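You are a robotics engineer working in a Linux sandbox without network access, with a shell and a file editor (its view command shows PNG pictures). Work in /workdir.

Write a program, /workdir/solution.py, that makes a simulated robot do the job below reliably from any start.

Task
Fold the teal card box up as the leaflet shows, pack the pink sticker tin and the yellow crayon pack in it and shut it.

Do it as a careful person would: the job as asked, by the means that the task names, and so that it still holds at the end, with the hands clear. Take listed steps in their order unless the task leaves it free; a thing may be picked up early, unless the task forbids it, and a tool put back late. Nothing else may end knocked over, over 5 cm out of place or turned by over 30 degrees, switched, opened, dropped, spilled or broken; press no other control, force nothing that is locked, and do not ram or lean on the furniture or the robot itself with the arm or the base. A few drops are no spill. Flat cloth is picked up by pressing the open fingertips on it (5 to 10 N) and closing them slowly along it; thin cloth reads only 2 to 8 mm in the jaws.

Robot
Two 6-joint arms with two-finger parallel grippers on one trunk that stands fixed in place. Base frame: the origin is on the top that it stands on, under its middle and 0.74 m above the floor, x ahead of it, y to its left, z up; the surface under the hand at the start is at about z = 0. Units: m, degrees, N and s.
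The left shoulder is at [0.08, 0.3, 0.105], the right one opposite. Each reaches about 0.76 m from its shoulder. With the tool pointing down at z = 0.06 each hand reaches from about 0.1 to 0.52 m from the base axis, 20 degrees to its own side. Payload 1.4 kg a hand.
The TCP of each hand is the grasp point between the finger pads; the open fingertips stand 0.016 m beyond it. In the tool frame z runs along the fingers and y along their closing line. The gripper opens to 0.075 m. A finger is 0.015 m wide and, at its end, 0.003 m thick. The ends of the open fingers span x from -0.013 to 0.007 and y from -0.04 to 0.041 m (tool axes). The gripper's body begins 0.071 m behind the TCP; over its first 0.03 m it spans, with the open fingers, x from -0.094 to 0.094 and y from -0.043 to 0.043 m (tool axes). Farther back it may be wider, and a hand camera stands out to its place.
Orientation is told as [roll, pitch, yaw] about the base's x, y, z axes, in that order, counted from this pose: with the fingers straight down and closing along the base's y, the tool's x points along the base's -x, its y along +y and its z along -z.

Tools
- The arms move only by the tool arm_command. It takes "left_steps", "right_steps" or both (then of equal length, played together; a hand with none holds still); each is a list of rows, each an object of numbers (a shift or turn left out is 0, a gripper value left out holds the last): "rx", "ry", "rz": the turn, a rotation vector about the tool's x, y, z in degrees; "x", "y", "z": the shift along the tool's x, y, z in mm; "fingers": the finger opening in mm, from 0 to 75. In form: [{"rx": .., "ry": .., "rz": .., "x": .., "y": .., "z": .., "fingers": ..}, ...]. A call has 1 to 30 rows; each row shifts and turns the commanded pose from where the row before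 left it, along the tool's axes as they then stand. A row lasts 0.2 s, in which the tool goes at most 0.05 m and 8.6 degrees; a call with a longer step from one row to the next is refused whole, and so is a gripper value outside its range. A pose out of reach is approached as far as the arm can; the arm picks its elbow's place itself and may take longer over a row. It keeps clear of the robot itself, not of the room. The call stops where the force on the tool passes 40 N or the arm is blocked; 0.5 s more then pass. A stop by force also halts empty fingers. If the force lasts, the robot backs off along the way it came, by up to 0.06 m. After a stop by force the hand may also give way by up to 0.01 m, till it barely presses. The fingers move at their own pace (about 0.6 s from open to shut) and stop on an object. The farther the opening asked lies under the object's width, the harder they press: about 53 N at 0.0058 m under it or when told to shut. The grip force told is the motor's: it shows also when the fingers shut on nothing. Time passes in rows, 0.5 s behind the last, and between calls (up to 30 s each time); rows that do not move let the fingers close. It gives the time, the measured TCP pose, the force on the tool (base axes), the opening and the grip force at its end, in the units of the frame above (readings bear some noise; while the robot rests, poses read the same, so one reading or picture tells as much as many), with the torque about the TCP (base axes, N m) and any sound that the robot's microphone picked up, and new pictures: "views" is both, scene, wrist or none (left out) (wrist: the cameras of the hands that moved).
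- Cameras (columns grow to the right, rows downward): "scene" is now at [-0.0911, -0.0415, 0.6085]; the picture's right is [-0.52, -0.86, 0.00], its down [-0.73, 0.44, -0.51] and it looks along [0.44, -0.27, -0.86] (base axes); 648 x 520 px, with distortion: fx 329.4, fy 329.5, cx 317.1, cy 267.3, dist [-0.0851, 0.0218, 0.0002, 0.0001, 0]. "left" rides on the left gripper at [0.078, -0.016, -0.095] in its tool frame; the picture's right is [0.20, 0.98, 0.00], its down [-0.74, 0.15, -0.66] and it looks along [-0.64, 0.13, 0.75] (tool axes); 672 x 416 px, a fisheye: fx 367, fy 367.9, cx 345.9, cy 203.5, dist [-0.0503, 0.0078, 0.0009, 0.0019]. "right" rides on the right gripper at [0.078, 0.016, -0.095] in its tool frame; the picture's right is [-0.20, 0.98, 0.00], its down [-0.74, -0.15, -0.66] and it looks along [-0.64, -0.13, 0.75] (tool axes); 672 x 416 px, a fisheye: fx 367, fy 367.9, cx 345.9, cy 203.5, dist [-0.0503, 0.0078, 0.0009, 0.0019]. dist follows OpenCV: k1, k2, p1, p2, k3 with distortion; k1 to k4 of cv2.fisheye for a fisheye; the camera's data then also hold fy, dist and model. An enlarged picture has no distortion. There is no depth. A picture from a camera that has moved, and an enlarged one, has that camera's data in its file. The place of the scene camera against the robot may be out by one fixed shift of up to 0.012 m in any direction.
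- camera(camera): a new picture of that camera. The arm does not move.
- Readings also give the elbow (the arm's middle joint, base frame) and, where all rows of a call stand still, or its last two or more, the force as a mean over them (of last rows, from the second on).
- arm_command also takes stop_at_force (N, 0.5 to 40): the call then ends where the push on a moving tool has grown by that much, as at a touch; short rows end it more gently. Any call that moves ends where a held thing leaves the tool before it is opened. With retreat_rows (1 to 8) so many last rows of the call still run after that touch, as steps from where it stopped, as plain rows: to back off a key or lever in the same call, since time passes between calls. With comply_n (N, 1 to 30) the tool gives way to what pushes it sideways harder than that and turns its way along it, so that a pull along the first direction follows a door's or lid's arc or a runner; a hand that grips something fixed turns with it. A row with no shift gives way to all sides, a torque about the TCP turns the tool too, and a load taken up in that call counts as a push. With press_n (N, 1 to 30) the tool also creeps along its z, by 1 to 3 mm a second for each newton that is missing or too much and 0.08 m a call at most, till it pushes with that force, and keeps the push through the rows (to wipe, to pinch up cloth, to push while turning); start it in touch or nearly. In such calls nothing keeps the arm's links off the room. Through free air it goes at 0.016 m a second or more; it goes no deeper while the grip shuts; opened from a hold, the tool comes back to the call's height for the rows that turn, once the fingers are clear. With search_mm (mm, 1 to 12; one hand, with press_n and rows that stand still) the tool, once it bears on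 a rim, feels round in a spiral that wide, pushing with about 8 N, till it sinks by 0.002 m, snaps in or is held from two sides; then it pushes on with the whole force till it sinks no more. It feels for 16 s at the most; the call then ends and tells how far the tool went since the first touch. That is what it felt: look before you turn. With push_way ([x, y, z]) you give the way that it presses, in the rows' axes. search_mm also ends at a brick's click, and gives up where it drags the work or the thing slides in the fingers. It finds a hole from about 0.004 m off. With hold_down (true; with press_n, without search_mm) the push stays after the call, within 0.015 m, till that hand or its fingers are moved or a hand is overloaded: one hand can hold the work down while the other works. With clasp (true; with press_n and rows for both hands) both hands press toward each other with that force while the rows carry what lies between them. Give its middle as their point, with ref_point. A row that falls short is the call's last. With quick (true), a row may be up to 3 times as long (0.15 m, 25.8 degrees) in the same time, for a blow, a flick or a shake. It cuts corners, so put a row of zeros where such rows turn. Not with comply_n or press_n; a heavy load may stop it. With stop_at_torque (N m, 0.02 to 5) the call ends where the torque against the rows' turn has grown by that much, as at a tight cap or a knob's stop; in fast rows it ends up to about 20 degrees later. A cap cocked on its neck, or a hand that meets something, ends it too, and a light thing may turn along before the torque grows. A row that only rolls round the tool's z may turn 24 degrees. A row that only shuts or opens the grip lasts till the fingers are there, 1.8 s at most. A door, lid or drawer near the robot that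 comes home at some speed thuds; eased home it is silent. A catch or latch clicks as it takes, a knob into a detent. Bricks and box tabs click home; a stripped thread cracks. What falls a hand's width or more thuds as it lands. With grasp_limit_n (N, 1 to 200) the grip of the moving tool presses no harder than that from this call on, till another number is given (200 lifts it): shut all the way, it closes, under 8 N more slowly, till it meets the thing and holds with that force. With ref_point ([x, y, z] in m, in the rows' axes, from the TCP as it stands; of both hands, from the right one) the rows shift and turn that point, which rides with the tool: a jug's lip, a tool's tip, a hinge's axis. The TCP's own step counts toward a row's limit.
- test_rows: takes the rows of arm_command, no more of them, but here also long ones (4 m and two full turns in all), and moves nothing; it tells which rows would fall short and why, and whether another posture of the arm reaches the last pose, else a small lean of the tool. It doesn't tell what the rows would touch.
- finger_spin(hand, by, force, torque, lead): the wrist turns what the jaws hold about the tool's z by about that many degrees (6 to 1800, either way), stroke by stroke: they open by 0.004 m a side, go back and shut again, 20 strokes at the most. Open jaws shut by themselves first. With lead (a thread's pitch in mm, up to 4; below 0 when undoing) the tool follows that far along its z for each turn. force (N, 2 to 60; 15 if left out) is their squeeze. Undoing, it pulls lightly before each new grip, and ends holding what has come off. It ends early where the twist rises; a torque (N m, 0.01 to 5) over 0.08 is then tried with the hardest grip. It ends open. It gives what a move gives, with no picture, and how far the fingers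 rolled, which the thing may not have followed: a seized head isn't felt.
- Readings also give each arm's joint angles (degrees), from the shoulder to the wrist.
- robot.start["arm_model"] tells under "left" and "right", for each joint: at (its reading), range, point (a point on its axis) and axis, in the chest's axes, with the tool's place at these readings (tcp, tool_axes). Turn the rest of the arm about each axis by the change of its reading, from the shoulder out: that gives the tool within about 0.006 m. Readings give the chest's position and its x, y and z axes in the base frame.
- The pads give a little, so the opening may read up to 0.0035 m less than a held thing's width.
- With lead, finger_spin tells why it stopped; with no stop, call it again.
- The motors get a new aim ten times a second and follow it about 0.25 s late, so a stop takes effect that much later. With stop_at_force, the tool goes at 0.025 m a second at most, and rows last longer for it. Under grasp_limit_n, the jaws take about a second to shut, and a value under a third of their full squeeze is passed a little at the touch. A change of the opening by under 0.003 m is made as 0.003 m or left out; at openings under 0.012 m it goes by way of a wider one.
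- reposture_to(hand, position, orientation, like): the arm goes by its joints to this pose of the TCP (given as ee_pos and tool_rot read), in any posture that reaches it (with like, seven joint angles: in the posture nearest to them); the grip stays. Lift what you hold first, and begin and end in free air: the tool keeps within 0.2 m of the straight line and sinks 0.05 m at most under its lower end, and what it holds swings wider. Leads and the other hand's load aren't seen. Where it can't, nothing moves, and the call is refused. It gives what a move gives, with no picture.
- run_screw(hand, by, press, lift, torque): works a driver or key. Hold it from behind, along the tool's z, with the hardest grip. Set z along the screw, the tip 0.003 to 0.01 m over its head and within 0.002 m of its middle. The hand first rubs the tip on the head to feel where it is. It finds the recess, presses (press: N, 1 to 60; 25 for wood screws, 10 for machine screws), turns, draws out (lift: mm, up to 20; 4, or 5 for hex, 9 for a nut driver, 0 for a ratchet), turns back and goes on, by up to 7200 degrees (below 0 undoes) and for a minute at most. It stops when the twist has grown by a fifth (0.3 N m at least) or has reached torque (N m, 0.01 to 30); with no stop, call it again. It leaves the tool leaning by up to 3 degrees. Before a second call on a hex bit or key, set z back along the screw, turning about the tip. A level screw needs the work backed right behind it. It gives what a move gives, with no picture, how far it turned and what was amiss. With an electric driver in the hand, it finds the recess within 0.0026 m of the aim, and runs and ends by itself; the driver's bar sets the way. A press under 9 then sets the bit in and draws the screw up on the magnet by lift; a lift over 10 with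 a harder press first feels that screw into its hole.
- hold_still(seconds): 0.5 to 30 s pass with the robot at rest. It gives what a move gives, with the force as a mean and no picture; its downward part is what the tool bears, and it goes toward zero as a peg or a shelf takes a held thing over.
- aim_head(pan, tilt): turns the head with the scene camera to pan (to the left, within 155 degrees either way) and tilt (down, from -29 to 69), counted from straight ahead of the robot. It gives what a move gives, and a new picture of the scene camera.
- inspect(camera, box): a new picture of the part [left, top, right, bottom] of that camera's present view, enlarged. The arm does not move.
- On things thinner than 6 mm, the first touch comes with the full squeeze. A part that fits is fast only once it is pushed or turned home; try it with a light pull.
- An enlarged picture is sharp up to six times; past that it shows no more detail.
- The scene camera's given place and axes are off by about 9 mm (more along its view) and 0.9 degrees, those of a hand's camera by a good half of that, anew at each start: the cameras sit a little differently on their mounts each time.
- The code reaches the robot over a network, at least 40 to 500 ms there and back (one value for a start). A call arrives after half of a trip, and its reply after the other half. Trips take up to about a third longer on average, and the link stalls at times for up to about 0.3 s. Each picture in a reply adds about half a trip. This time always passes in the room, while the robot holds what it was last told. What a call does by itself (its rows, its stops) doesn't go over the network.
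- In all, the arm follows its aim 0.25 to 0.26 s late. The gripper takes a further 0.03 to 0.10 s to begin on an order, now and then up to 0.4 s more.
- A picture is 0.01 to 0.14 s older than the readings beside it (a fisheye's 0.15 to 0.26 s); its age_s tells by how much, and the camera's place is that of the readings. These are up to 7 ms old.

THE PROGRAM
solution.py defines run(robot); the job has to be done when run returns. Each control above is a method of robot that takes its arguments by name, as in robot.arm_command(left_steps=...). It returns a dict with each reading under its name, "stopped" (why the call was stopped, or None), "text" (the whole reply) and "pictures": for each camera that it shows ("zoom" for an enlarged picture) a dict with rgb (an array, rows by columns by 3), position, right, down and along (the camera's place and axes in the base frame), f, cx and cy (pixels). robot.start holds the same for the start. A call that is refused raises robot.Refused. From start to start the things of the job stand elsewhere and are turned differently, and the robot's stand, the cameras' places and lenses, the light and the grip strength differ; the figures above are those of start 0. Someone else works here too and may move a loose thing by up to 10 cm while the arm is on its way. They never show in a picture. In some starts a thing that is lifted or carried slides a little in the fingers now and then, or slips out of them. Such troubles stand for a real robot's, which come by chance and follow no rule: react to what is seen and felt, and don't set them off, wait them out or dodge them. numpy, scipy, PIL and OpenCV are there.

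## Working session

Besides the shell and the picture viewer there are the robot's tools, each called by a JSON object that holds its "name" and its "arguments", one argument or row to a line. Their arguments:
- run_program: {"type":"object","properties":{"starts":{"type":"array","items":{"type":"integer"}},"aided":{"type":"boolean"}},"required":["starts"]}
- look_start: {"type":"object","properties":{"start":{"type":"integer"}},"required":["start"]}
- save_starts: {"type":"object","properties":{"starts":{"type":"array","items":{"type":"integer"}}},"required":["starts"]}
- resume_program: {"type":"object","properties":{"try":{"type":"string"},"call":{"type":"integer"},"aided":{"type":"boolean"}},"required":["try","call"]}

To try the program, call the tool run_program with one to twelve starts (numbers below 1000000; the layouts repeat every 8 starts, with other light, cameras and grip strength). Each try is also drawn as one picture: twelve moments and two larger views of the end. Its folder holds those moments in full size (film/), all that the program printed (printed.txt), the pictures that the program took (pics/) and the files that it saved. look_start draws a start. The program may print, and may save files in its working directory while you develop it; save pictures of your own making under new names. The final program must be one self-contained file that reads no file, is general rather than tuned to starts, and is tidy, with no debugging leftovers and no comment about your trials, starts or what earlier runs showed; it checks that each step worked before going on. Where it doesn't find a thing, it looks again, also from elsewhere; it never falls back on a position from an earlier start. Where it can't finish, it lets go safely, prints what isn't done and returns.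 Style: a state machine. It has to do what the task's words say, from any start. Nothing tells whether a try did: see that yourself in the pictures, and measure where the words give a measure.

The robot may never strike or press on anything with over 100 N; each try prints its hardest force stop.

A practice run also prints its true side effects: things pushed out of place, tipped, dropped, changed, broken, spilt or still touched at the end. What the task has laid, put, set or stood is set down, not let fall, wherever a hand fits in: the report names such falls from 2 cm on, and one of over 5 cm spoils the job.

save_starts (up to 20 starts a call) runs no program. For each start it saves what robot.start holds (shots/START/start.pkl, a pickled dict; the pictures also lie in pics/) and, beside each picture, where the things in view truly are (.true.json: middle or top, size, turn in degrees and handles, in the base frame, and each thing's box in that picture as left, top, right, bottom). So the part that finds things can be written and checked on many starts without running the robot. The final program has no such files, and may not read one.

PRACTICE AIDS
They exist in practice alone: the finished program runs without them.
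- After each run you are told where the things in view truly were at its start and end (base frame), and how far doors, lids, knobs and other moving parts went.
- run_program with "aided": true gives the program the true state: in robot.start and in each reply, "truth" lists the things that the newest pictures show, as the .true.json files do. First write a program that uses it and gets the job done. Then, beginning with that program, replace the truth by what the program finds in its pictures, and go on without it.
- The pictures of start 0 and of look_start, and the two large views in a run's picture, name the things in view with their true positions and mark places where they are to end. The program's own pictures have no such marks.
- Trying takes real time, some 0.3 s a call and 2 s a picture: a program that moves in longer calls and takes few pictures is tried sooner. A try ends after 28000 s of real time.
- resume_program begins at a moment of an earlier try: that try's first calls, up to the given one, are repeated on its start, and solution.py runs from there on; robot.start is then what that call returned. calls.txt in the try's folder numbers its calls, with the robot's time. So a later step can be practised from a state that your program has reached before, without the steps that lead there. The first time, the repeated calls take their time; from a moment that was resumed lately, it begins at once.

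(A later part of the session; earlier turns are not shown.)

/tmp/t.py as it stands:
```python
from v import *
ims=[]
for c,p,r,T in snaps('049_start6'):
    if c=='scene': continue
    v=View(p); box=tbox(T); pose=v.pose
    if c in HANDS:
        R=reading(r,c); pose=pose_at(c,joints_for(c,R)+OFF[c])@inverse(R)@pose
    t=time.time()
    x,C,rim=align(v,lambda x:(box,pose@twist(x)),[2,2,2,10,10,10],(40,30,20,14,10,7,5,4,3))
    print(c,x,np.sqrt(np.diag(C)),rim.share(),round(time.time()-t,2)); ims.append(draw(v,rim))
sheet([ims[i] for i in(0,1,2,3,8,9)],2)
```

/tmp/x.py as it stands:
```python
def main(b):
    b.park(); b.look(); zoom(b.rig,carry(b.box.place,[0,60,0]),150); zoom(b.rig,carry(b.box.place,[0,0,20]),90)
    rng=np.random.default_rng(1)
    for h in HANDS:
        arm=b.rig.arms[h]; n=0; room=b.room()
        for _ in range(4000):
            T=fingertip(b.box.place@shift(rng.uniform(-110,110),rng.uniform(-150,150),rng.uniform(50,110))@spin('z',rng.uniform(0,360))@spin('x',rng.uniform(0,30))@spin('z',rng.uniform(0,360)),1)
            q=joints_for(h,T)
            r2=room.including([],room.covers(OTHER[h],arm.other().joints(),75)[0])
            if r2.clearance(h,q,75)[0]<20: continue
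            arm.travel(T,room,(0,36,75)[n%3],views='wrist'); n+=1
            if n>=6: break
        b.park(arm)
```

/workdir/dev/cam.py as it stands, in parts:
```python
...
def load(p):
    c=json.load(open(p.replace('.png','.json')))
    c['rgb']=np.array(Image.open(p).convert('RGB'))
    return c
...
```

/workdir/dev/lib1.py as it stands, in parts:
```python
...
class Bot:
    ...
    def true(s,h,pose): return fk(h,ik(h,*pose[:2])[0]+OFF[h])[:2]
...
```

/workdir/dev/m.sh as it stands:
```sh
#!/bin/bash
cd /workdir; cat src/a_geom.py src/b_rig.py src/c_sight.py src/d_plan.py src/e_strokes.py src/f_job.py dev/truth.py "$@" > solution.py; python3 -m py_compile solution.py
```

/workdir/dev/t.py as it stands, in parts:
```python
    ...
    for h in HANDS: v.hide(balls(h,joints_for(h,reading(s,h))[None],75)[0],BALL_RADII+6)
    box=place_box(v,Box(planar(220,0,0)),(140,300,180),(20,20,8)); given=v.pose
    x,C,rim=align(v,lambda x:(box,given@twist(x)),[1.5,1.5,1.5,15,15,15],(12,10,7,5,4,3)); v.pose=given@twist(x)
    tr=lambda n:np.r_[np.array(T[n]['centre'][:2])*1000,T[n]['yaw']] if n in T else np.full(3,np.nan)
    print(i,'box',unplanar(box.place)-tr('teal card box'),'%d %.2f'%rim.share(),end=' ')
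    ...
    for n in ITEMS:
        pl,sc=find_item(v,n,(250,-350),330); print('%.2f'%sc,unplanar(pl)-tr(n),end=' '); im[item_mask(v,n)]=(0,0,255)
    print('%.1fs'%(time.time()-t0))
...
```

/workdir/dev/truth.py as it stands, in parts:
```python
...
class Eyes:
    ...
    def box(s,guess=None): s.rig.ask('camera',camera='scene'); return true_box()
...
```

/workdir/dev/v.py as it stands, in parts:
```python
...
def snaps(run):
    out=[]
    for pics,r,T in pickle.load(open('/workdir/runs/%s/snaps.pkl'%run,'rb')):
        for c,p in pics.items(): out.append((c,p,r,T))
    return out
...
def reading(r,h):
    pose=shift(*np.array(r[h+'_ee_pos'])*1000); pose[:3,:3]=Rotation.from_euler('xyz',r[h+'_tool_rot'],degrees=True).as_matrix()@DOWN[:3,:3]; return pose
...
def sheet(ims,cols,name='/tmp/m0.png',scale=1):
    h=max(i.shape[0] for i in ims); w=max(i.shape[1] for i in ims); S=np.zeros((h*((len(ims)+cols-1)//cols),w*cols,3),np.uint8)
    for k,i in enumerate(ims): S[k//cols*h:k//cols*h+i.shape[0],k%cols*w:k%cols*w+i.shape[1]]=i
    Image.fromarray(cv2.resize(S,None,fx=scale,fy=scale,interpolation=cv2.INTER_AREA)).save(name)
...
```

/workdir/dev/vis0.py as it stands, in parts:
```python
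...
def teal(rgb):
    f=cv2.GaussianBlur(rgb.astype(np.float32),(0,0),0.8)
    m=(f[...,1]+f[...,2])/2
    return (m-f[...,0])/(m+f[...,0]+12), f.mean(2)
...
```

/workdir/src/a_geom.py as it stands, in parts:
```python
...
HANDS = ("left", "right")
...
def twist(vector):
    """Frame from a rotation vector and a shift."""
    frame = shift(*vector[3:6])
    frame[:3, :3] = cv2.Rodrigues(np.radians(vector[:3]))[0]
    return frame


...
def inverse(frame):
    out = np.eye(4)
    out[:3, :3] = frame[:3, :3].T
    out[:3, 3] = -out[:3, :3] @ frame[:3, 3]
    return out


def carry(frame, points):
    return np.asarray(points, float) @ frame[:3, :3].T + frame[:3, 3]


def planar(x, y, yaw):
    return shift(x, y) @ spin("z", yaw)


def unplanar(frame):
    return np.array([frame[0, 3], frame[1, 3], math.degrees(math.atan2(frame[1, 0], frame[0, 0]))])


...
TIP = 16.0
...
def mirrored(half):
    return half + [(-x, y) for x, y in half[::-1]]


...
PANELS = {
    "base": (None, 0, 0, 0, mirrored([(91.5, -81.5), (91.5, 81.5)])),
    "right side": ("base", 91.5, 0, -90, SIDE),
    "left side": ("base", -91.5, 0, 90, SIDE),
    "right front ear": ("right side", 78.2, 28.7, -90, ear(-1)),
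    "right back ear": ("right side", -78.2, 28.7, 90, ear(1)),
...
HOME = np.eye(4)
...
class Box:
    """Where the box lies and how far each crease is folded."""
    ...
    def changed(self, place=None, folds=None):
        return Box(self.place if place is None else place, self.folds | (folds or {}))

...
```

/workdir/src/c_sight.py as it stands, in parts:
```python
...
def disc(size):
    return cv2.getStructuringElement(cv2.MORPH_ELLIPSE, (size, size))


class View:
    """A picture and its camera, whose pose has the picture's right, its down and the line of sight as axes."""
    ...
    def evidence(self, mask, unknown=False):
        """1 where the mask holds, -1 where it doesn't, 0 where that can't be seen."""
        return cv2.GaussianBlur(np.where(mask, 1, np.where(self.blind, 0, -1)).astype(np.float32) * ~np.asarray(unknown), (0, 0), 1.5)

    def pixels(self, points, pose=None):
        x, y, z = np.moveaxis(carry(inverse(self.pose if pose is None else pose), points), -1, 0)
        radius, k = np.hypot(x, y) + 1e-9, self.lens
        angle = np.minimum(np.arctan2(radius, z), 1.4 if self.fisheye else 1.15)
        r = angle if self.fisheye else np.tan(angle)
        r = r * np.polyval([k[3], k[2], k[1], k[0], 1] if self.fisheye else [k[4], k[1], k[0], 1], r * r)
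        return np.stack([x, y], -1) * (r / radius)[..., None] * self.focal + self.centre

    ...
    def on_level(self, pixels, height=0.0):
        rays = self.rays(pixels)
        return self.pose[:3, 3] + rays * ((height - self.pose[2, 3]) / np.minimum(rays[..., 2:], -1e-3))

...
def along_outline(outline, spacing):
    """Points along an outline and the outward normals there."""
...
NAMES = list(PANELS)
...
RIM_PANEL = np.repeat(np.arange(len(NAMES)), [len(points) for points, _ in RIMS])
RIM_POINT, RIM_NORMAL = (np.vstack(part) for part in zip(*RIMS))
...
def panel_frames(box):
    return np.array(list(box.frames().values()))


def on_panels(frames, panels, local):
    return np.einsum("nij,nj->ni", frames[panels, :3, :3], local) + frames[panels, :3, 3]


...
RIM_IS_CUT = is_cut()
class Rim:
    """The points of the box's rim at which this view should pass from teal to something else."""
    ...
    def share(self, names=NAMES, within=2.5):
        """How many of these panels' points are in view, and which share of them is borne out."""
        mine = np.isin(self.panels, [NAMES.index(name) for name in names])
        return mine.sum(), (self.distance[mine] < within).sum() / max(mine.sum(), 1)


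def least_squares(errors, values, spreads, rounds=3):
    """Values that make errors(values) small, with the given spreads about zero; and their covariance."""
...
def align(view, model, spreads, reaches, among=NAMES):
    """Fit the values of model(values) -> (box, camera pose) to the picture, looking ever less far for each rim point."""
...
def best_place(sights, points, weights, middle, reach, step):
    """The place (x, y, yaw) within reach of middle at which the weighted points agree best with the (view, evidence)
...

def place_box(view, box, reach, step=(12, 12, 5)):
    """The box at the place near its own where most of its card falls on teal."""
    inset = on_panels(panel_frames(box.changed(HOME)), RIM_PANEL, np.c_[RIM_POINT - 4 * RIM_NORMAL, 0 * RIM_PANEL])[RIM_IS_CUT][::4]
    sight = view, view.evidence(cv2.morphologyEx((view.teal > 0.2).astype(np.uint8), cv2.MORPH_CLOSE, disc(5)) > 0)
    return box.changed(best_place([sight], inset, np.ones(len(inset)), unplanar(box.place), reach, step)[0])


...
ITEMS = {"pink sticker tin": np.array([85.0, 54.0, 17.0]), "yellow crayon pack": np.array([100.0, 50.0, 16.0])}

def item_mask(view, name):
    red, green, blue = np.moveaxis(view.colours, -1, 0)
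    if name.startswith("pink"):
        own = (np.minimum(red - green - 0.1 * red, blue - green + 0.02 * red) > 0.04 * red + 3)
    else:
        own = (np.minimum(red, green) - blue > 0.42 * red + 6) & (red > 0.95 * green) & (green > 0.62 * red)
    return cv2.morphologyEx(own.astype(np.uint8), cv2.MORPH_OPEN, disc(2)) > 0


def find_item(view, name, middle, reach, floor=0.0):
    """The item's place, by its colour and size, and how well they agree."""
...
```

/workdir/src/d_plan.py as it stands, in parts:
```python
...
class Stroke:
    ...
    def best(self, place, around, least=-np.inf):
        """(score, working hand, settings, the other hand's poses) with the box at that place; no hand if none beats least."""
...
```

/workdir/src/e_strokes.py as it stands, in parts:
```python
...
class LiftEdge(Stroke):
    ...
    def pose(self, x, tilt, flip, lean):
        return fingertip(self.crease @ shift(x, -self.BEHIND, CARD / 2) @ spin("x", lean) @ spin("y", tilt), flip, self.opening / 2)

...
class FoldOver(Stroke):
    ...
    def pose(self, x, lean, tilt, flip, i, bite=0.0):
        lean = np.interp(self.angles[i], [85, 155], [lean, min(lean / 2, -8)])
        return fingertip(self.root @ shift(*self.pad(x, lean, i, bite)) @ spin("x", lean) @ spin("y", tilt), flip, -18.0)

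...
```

View /tmp/m0.png

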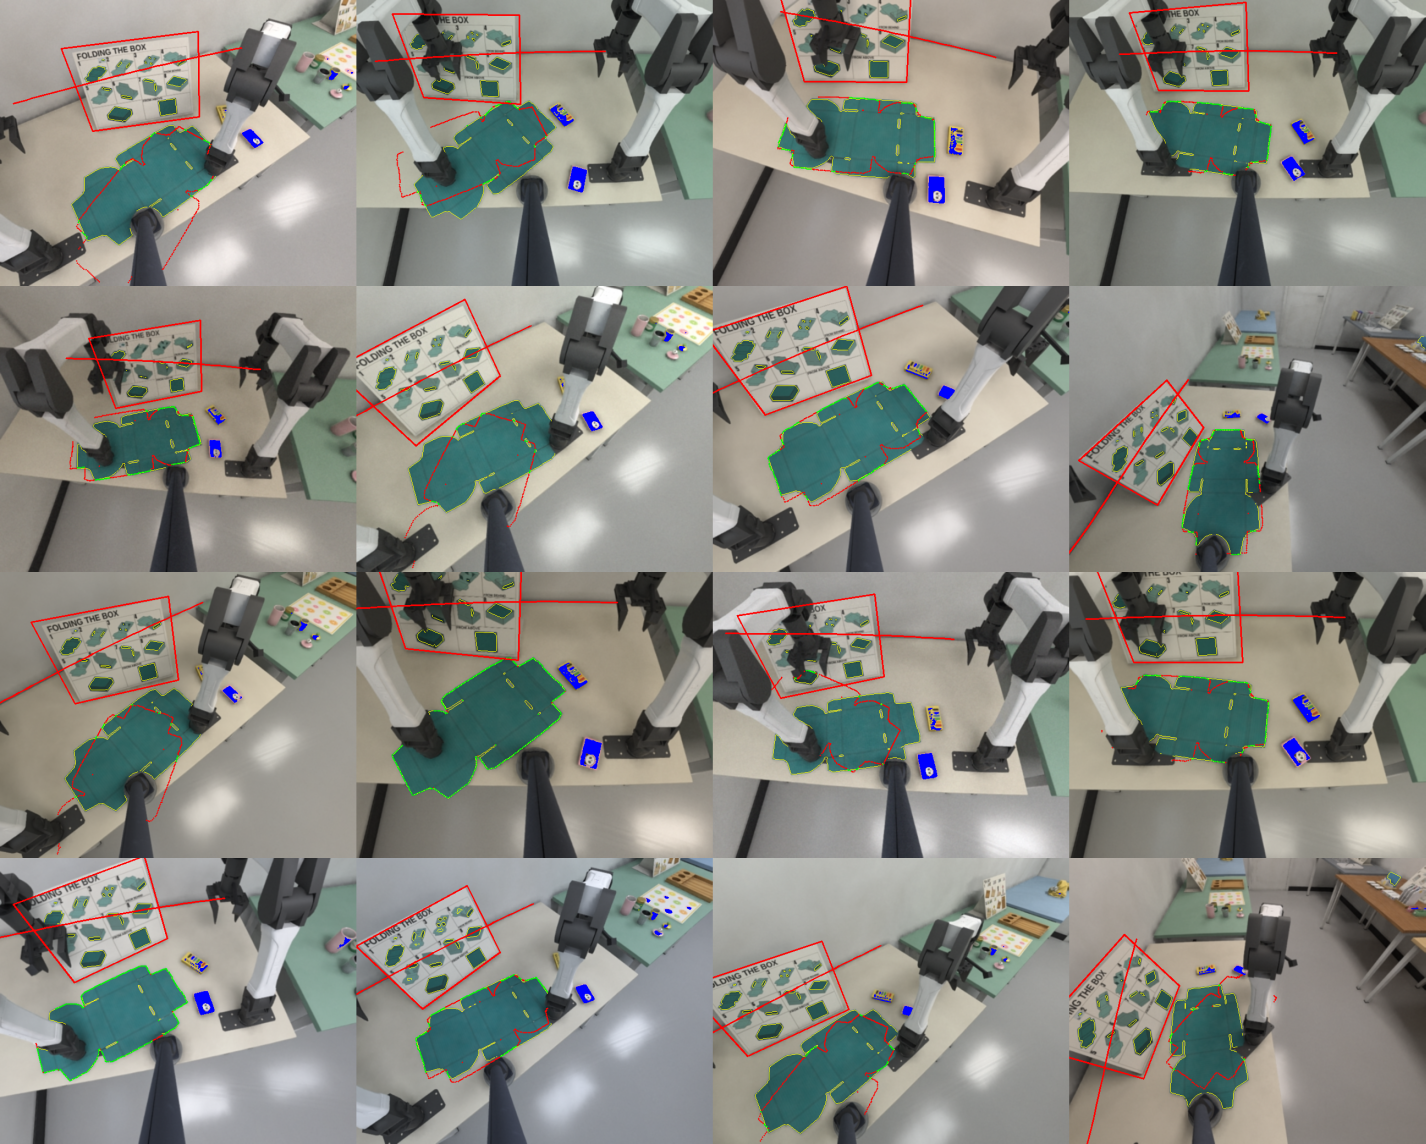

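```bash
cd /workdir/dev; cat > t7.py <<'E'
from v import *
import json
ims=[]
for i in (2,9,10,12,13,6):
    s=pickle.load(open(f'/workdir/shots/{i}/start.pkl','rb')); T={t['name']:t for t in json.load(open(f'/workdir/shots/{i}/pics/000_scene.true.json'))['things']}
    for n in ITEMS:
      if n in T:
        l,t,r,b=T[n]['box']; cx,cy=(l+r)//2,(t+b)//2; im=s['pictures']['scene']['rgb'][cy-35:cy+35,cx-35:cx+35]
        ims.append(cv2.resize(im,None,fx=3,fy=3,interpolation=cv2.INTER_CUBIC))
        px=im.reshape(-1,3).astype(np.float32); _,lab,cen=cv2.kmeans(px,5,None,(3,20,.5),3,cv2.KMEANS_PP_CENTERS); o=np.argsort(-np.bincount(lab.ravel()))
        print(i,n[:4],*[cen[k].astype(int) for k in o])
for f in('shots/6/pics/000_right.png','shots/0/pics/000_right.png','shots/13/pics/000_right.png'): ims.append(cv2.resize(np.array(Image.open('/workdir/'+f).convert('RGB')),(210,130)))
sheet(ims,6)
E
python3 t7.py
```

```text
2 pink [185 167 151] [211 196 177] [226 165 177] [150 127 119] [98 76 74]
2 yell [195 179 158] [221 192  98] [156 143 127] [180 133  62] [119 110  52]
9 pink [153 139 124] [196 140 148] [182 172 153] [118 102  94] [59 55 50]
9 yell [158 147 126] [183 155  73] [132 121  97] [50 93 88] [113  93  42]
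10 pink [188 180 167] [164 152 144] [217 161 178] [212 204 192] [115 104 101]
10 yell [183 175 160] [156 148 131] [209 181  95] [135 113  57] [ 63 108 107]
12 pink [200 195 186] [183 174 168] [221 166 190] [152 137 138] [75 85 88]
12 yell [174 168 157] [196 190 180] [211 188 100] [122 107  64] [164 142  86]
13 pink [196 196 192] [161 159 163] [211 164 190] [57 59 63] [118 111 114]
13 yell [152 156 159] [143 143 134] [172 172 168] [51 53 53] [110 109  95]
6 pink [164 156 143] [177 174 170] [201 149 163] [128 115 104] [53 51 46]
6 yell [177 169 154] [154 146 131] [185 160  85] [116  98  51] [62 93 95]
```

View /tmp/m0.png

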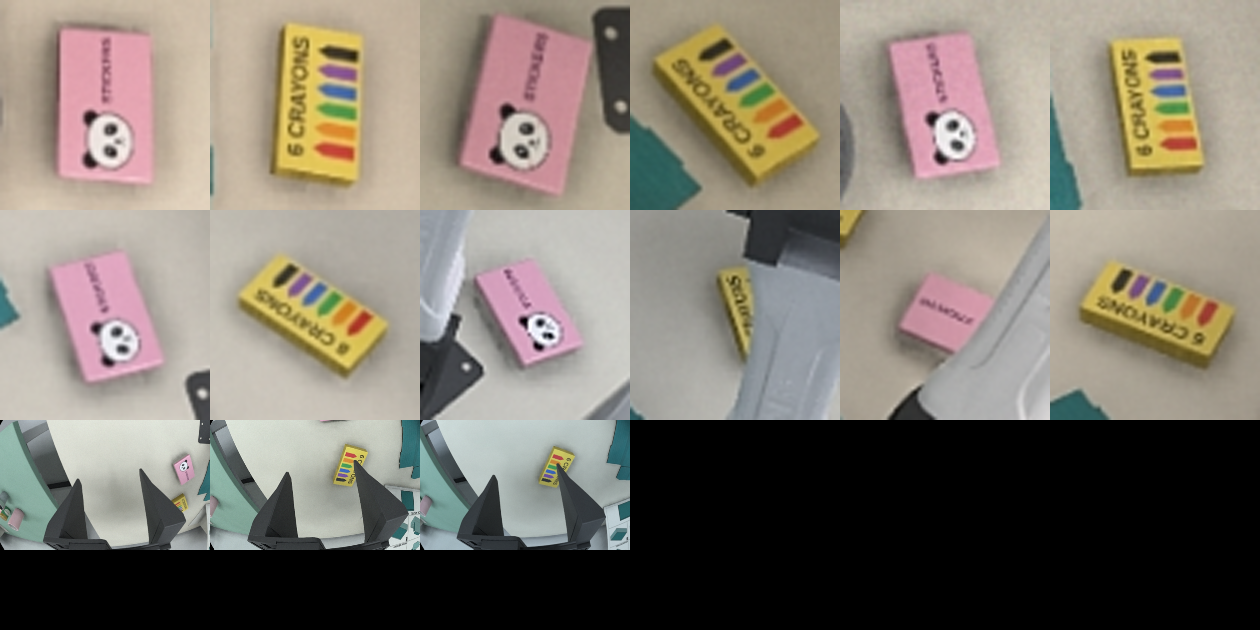

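```bash
cd /workdir && python3 - <<'E'
s=open('src/c_sight.py').read()
a=s.index('def place_box'); b=s.index('SHEET = ')
s=s[:a]+'''def settle(view, box, camera_free=False):
    """Fit the box's place, or the camera's pose, to the box's rim; gives the box, the camera's pose and the rim."""
    def model(values):
        return (box, view.pose @ twist(values)) if camera_free else (box.changed(box.place @ planar(*values)), view.pose)

    values, _, rim = align(view, model, [2, 2, 2, 20, 20, 20] if camera_free else [15, 15, 6], (24, 16, 11, 8, 6, 4, 3))
    return *model(values), rim


def place_box(view, box, reach, step=(15, 15, 6)):
    """The box at the place near its own where most of its card falls on teal."""
    inset = np.vstack([on_panels(panel_frames(box.changed(HOME)), RIM_PANEL, np.c_[RIM_POINT - depth * RIM_NORMAL, 0 * RIM_PANEL])
                       [RIM_IS_CUT][start::8] for start, depth in ((0, 5), (4, 22))])
    sight = view, view.evidence(cv2.morphologyEx((view.teal > 0.2).astype(np.uint8), cv2.MORPH_CLOSE, disc(5)) > 0)
    return box.changed(best_place([sight], inset, np.ones(len(inset)), unplanar(box.place), reach, step)[0])


def find_blank(view):
    """The flat blank, the camera's pose that goes with it, and its rim."""
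    fits = [settle(view, place_box(view, Box(planar(220, 0, yaw)), (150, 330, 24)), True) for yaw in range(0, 360, 45)]
    return max(fits, key=lambda fit: np.prod(fit[2].share()))


'''+s[b:]
a=s.index('def item_mask')
s=s[:a]+'''def find_item(view, name, floor=0.0):
    """The place of the item, by its colour and outline, and by how many mm the outline misses; None if it is not in view."""
    red, green, blue = np.moveaxis(view.colours / (view.colours.sum(-1, keepdims=True) + 30), -1, 0)
    own = (red + blue - 2 * green > 0.06) & (red > green) if name.startswith("pink") else (red + green - 2 * blue > 0.24) & (red > green - 0.02)
    size, found = ITEMS[name], []
    top = along_outline(np.array(mirrored([(size[0] / 2, -size[1] / 2), size[:2] / 2])), 2)[0]
    body = np.vstack([np.c_[top, np.full(len(top), floor + z)] for z in (0, size[2])])
    ways = np.array([(np.cos(turn), np.sin(turn)) for turn in np.radians(np.arange(0, 360, 10))]).T
    own = cv2.morphologyEx(cv2.morphologyEx(own.astype(np.uint8), cv2.MORPH_CLOSE, disc(5)), cv2.MORPH_OPEN, disc(5))
    for blob in cv2.findContours(own, cv2.RETR_EXTERNAL, cv2.CHAIN_APPROX_NONE)[0]:
        outline = view.on_level(blob[:, 0], floor + size[2])
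        (x, y), (length, width), yaw = cv2.minAreaRect(outline[:, :2].astype(np.float32))
        if not 0.3 < length * width / (size[0] * size[1]) < 2.2 or math.hypot(x, y) > 780 or x < -80:
            continue
        guess, extent = planar(x, y, yaw + 90 * (width > length)), (blob[:, 0] @ ways).max(0) + 0.5

        def errors(values):
            return (view.pixels(carry(guess @ planar(*values), body)) @ ways).max(0) - extent

        values = least_squares(errors, np.zeros(3), [20, 20, 15], 8)[0]
        grain = np.linalg.norm(outline[0] - view.pose[:3, 3]) / view.focal[0]
        found.append((guess @ planar(*values), np.sqrt(np.mean(errors(values) ** 2)) * grain))
    return min(found, key=lambda fit: fit[1], default=None)
'''
open('src/c_sight.py','w').write(s)
s=open('dev/t.py').read()
a=s.index('    box=place_box'); b=s.index('    tr=lambda')
s=s[:a]+'    box,v.pose,rim=find_blank(v)\n'+s[b:]
s=s.replace("pl,sc=find_item(v,n,(250,-350),330); print('%.2f'%sc,unplanar(pl)-tr(n),end=' '); im[item_mask(v,n)]=(0,0,255)","r=find_item(v,n); print(r and '%.1f %s'%(r[1],(unplanar(r[0])-tr(n)+[0,0,90])%[1e9,1e9,180]*[0,0,1]-[0,0,90]+(unplanar(r[0])-tr(n))*[1,1,0]),end=' ')")
open('dev/t.py','w').write(s)
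E
dev/m.sh /tmp/x.py; cd dev; python3 t.py
```

```text
0 box [ 14.4 -17.    0.4] 307 0.97 leaflet 0.98 [nan nan nan] wall 690 0 4.0 [ 17.9 -28.3  -3.9] 17.0 [ 37.3  -5.6 -26.9] 1.7s
1 box [ 5.8 -8.2 -2.8] 335 0.98 leaflet 0.76 [ 17.8 -29.2  -0.6] wall 682 -3 2.4 [-6.7 -4.9 -3.2] 1.5 [ -3.4 -16.9  -2.2] 1.8s
2 box [-9.3 13.6  0.6] 321 0.94 leaflet 0.65 [-11.4  16.6   2.2] wall 682 -2 1.5 [-6.3  6.7  0.8] 0.6 [-4.7  8.7  1.5] 1.6s
3 box [-1.   9.6  5.2] 277 0.90 leaflet 0.73 [-8.3 38.8 10.5] wall 687 5 3.2 [27.8 -9.4  4.8] 1.1 [32.4  9.   5.9] 1.5s
4 box [-3.4 18.6 -1. ] 326 0.94 leaflet 0.85 [ 6.3 18.3  1.8] wall 686 -1 2.4 [-6.1 12.4 -0.4] 1.4 [-3.5 10.4 -0.3] 1.8s
5 box [  4.1 -16.6  -0.6] 342 0.95 leaflet 0.96 [  7.9 -17.2   5.1] wall 680 0 10.0 [  0.8 -25.9  -0.6] 25.3 [ 19.5   6.2 -15.8] 1.6s
6 box [-14.   -8.    0.3] 364 0.95 leaflet 0.97 [-8.6 -7.3  4.1] wall 657 1 22.0 [ -4.5   9.9 -85.8] 1.9 [ -8.2 -11.1   0.9] 1.7s
7 box [ 8.6 -1.   1.4] 338 0.93 leaflet 0.96 [10.4 12.5  3. ] wall 477 46 12.3 [ 23.7 -14.   -0.8] 2.4 [19.3 -1.3  2.4] 1.5s
8 box [-9.8  6.6  0. ] 305 0.95 leaflet 0.98 [nan nan nan] wall 670 -0 4.5 [-9.8 -2.5 -5.8] 24.1 [ 10.8  30.  -24.1] 1.8s
9 box [12.9 -0.5 -2.8] 331 0.98 leaflet 0.68 [ 21.9 -19.1  -4.2] wall 686 -1 1.9 [-0.3  1.7 -3.1] 1.0 [  4.3 -10.2  -2.2] 1.6s
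10 box [ -0.6 -14.5  -1.1] 321 0.95 leaflet 0.7 [  0.1 -20.    1.2] wall 680 -3 1.7 [ -4.1 -17.   -1.3] 1.0 [ -3.8 -19.7  -0.5] 1.7s
11 box [-9.  16.9 -0.8] 266 0.92 leaflet 0.72 [-11.2  15.2  -0.6] wall 664 -1 2.2 [-10.7  10.5  -1.2] 1.2 [-11.2  11.6   0.1] 1.6s
12 box [-11.6   0.    0. ] 330 0.94 leaflet 0.91 [-8.3  0.9  4.1] wall 662 1 2.2 [-8.3 -4.8  0.5] 2.0 [-8.4 -2.9  0.5] 1.5s
13 box [ -2.5 -11.4  -1. ] 343 0.95 leaflet 0.98 [  0.8 -13.2   2.7] wall 671 -1 3.7 [ -5.1 -17.4  -0.6] 30.0 [ 10.1  19.1 -27.8] 1.7s
14 box [-10.  10.  -1.] 367 0.95 leaflet 0.97 [-2.7  4.7  3. ] wall 661 0 23.8 [-6.  32.9 89.4] 1.6 [-11.9   4.5  -0.5] 1.5s
15 box [-9.1  7.6 -1. ] 339 0.92 leaflet 0.94 [ 2.  11.3  0.2] wall 474 44 9.7 [-10.6  -5.9  -8.7] 2.3 [-7.  -3.8 -2.2] 1.7s
```

```bash
cd /workdir && python3 - <<'E'
s=open('src/c_sight.py').read()
a=s.index('def settle'); b=s.index('def place_box')
s=s[:a]+'''NEAR, FAR = (24, 16, 11, 8, 6, 4, 3), (60, 45, 30, 20, 14, 10, 7, 5, 4, 3)


class Fit:
    """The box and the camera's pose, fitted to a picture. Each spread tells how far a value may stray; 0 holds it."""

    def __init__(self, view, box, place=0, camera=(0, 0), folds=None, reaches=NEAR):
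        folds = folds or {}
        spreads = np.r_[place, place, 0.4 * place, np.repeat(camera, 3), list(folds.values())]

        def model(free):
            values = np.zeros(len(spreads))
            values[spreads > 0] = free
            angles = {name: box.folds[name] + change for name, change in zip(folds, values[9:])}
            return box.changed(box.place @ planar(*values[:3]), angles), view.pose @ twist(values[3:9])

        free, covariance, self.rim = align(view, model, spreads[spreads > 0], reaches)
        self.box, self.pose = model(free)
        self.doubts = dict(zip(folds, np.sqrt(np.diag(covariance))[len(free) - len(folds):]))
        self.count, self.share = self.rim.share()

    def merit(self):
        return self.count * (self.share - 0.4)


'''+s[b:]
a=s.index('def find_blank'); b=s.index('SHEET = ')
s=s[:a]+'''def find_blank(view):
    """The flat blank, wherever it lies, and the camera's pose that goes with it."""
    return max((Fit(view, place_box(view, Box(planar(220, 0, yaw)), (150, 330, 24)), 30, (1.0, 12)) for yaw in range(0, 360, 45)),
               key=Fit.merit)


def family(name):
    """A panel and those that hang on it."""
    return [name] + [member for child in NAMES if PANELS[child][0] == name for member in family(child)]


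def bent(name, angle):
    """Creases' angles that turn a panel so far; the narrow wall top takes its part of the inner wall's turn."""
    if name != "inner wall":
        return {name: angle}
    top = np.interp(angle, [0, 30, 107, 180], [0, 3, 35, 90])
    return {"wall top": top, name: angle - top}


def scan_fold(view, box, name):
    """The box with this crease at the angle that the picture bears out best."""
    def merit(trial):
        rim = Rim(view, trial, among=family(name))
        mine = rim.panels == NAMES.index(name)
        fitting = np.clip(1.6 - rim.distance / 3, 0, 1) - 0.45
        return fitting[mine].sum() + np.maximum(fitting[~mine], 0).sum() * 0.7

    return max([box] + [box.changed(folds=bent(name, angle)) for angle in np.arange(-6, 184 if name == "inner wall" else 122, 2.5)], key=merit)


CREASES = [name for name in NAMES if name != "base"]


def follow(view, box, moved, place=0, camera=(0, 0)):
    """Fit the box to a picture, with the creases in moved and any that don't agree with it sought anew."""
    fit = Fit(view, box, place, camera)
    given, doubted = view.pose, set(moved)
    for _ in range(2):
        box, view.pose = fit.box, fit.pose
        for name in CREASES:
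            count, share = Rim(view, box, among=[name]).share(within=3.5)
            if name != "wall top" and (name in moved or count > 5 and share < 0.6):
                box = scan_fold(view, box, name)
                doubted |= set(bent(name, 0))
        moved = ()
        fit = Fit(view, box, place, camera, {name: 8 if name in doubted else 1.0 for name in CREASES}, (7, 5, 4, 3))
    view.pose = given
    return fit


'''+s[b:]
s+='''

# ---------------------------------------------------------------- the eyes

FINGERTIPS = np.array([[5.0, -39.0, TIP], [5.0, 39.0, TIP]])


def find_fingertips(views, mount):
    """Pixels of the open fingers' tips: whatever passes behind them, they stay dark in all of the views."""
    light, tips = np.max([view.light / np.percentile(view.light, 85) for view in views], 0), []
    for column, row in views[0].pixels(FINGERTIPS, mount).astype(int):
        patch = cv2.resize(light[row - 45:row + 60, column - 45:column + 45], None, fx=4, fy=4, interpolation=cv2.INTER_CUBIC)
        level = np.percentile(patch, 4) * 0.6 + np.median(patch[:120]) * 0.4
        _, labels, sizes, _ = cv2.connectedComponentsWithStats((patch < level).astype(np.uint8))
        rows, columns = np.nonzero(labels == 1 + sizes[1:, cv2.CC_STAT_AREA].argmax())
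        tips.append((np.array([columns[rows < rows.min() + 12].mean(), rows.min()]) - 1.5) / 4 + [column - 45, row - 45])
    return np.array(tips)
'''
open('src/c_sight.py','w').write(s)
E
dev/m.sh /tmp/x.py; cd dev; cat > t7.py <<'E'
from t5 import *
ims=[]
for run in '048_start6','048_start2','048_start3':
  S=snaps(run)
  for h in HANDS:
    L=[(View(p),r) for c,p,r,T in S if c==h and r[h+'_finger_gap']>.073]; M=inverse(reading(L[0][1],h))@L[0][0].pose
    for part in L[:4],L[4:8]:
        V=[l[0] for l in part]; tips=find_fingertips(V,M)
        x=least_squares(lambda x:(V[0].pixels(FINGERTIPS,M@twist(x))-tips).ravel()/.5,np.zeros(6),[.4,.4,.4,6,6,6],8)[0]
        print(run,h,tips.ravel(),x)
    im=np.max([v.colours for v in V],0).astype(np.uint8)
    for t in tips:
        c,r=t.astype(int); z=cv2.resize(im[r-15:r+25,c-20:c+20],None,fx=5,fy=5,interpolation=cv2.INTER_CUBIC); cv2.circle(z,tuple(((t-[c-20,r-15]+.5)*5).astype(int)),3,(255,0,0),-1); ims.append(z)
X=[]
for i in range(16):
    s=pickle.load(open(f'/workdir/shots/{i}/start.pkl','rb'))
    for h in HANDS:
        v=View(s['pictures'][h]); M=inverse(reading(s,h))@v.pose; tips=find_fingertips([v],M)
        x=least_squares(lambda x:(v.pixels(FINGERTIPS,M@twist(x))-tips).ravel()/.5,np.zeros(6),[.4,.4,.4,6,6,6],8)[0]; X.append(np.r_[x[:3],M[:3,:3]@x[3:]])
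X=np.array(X); print(np.median(X[::2],0),np.median(X[1::2],0),X.std(0),np.abs(X).max(0))
sheet(ims,6)
E
python3 t7.py
```

```text
048_start6 left [254.37 149.62 445.8  182.62] [ 0.03 -0.   -0.1  -2.38 -1.06 -9.35]
048_start6 left [254.2  149.62 445.64 182.88] [ 0.04  0.01 -0.16 -2.32 -1.09 -9.32]
048_start6 right [248.84 187.38 450.45 154.88] [ 0.02  0.   -0.24 -1.84 -4.41 -2.35]
048_start6 right [248.75 187.62 450.61 155.88] [ 0.    0.02 -0.4  -1.86 -4.69 -2.28]
048_start2 left [245.89 136.62 449.67 171.62] [-0.03 -0.01  0.05 -0.48  2.29 -0.54]
048_start2 left [246.56 136.12 449.85 171.62] [-0.02  0.01 -0.07 -0.64  2.44 -0.78]
048_start2 right [252.68 172.62 459.47 137.88] [-0.02 -0.03 -0.09 -3.63  0.89  1.24]
048_start2 right [203.52 129.62 459.44 138.12] [-0.01 -0.03 -0.04 -3.02  0.41  3.14]
048_start3 left [237.45 147.38 430.28 180.88] [ 0.05  0.1  -0.3   4.46 -0.63 -9.47]
048_start3 left [237.39 147.88 430.48 181.38] [ 0.05  0.09 -0.29  4.42 -0.85 -9.29]
048_start3 right [254.81 179.12 461.23 145.62] [-0.02 -0.02 -0.24 -4.79 -1.13  1.49]
048_start3 right [254.69 179.12 461.11 145.38] [-0.01 -0.03 -0.19 -4.74 -1.08  1.53]
[ 0.01  0.02 -0.04  1.17  1.52 -3.13] [-0.01 -0.    0.02  0.1   1.12  0.63] [0.03 0.04 0.15 4.61 3.47 5.15] [ 0.12  0.12  0.45 11.75  7.29  9.64]
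```

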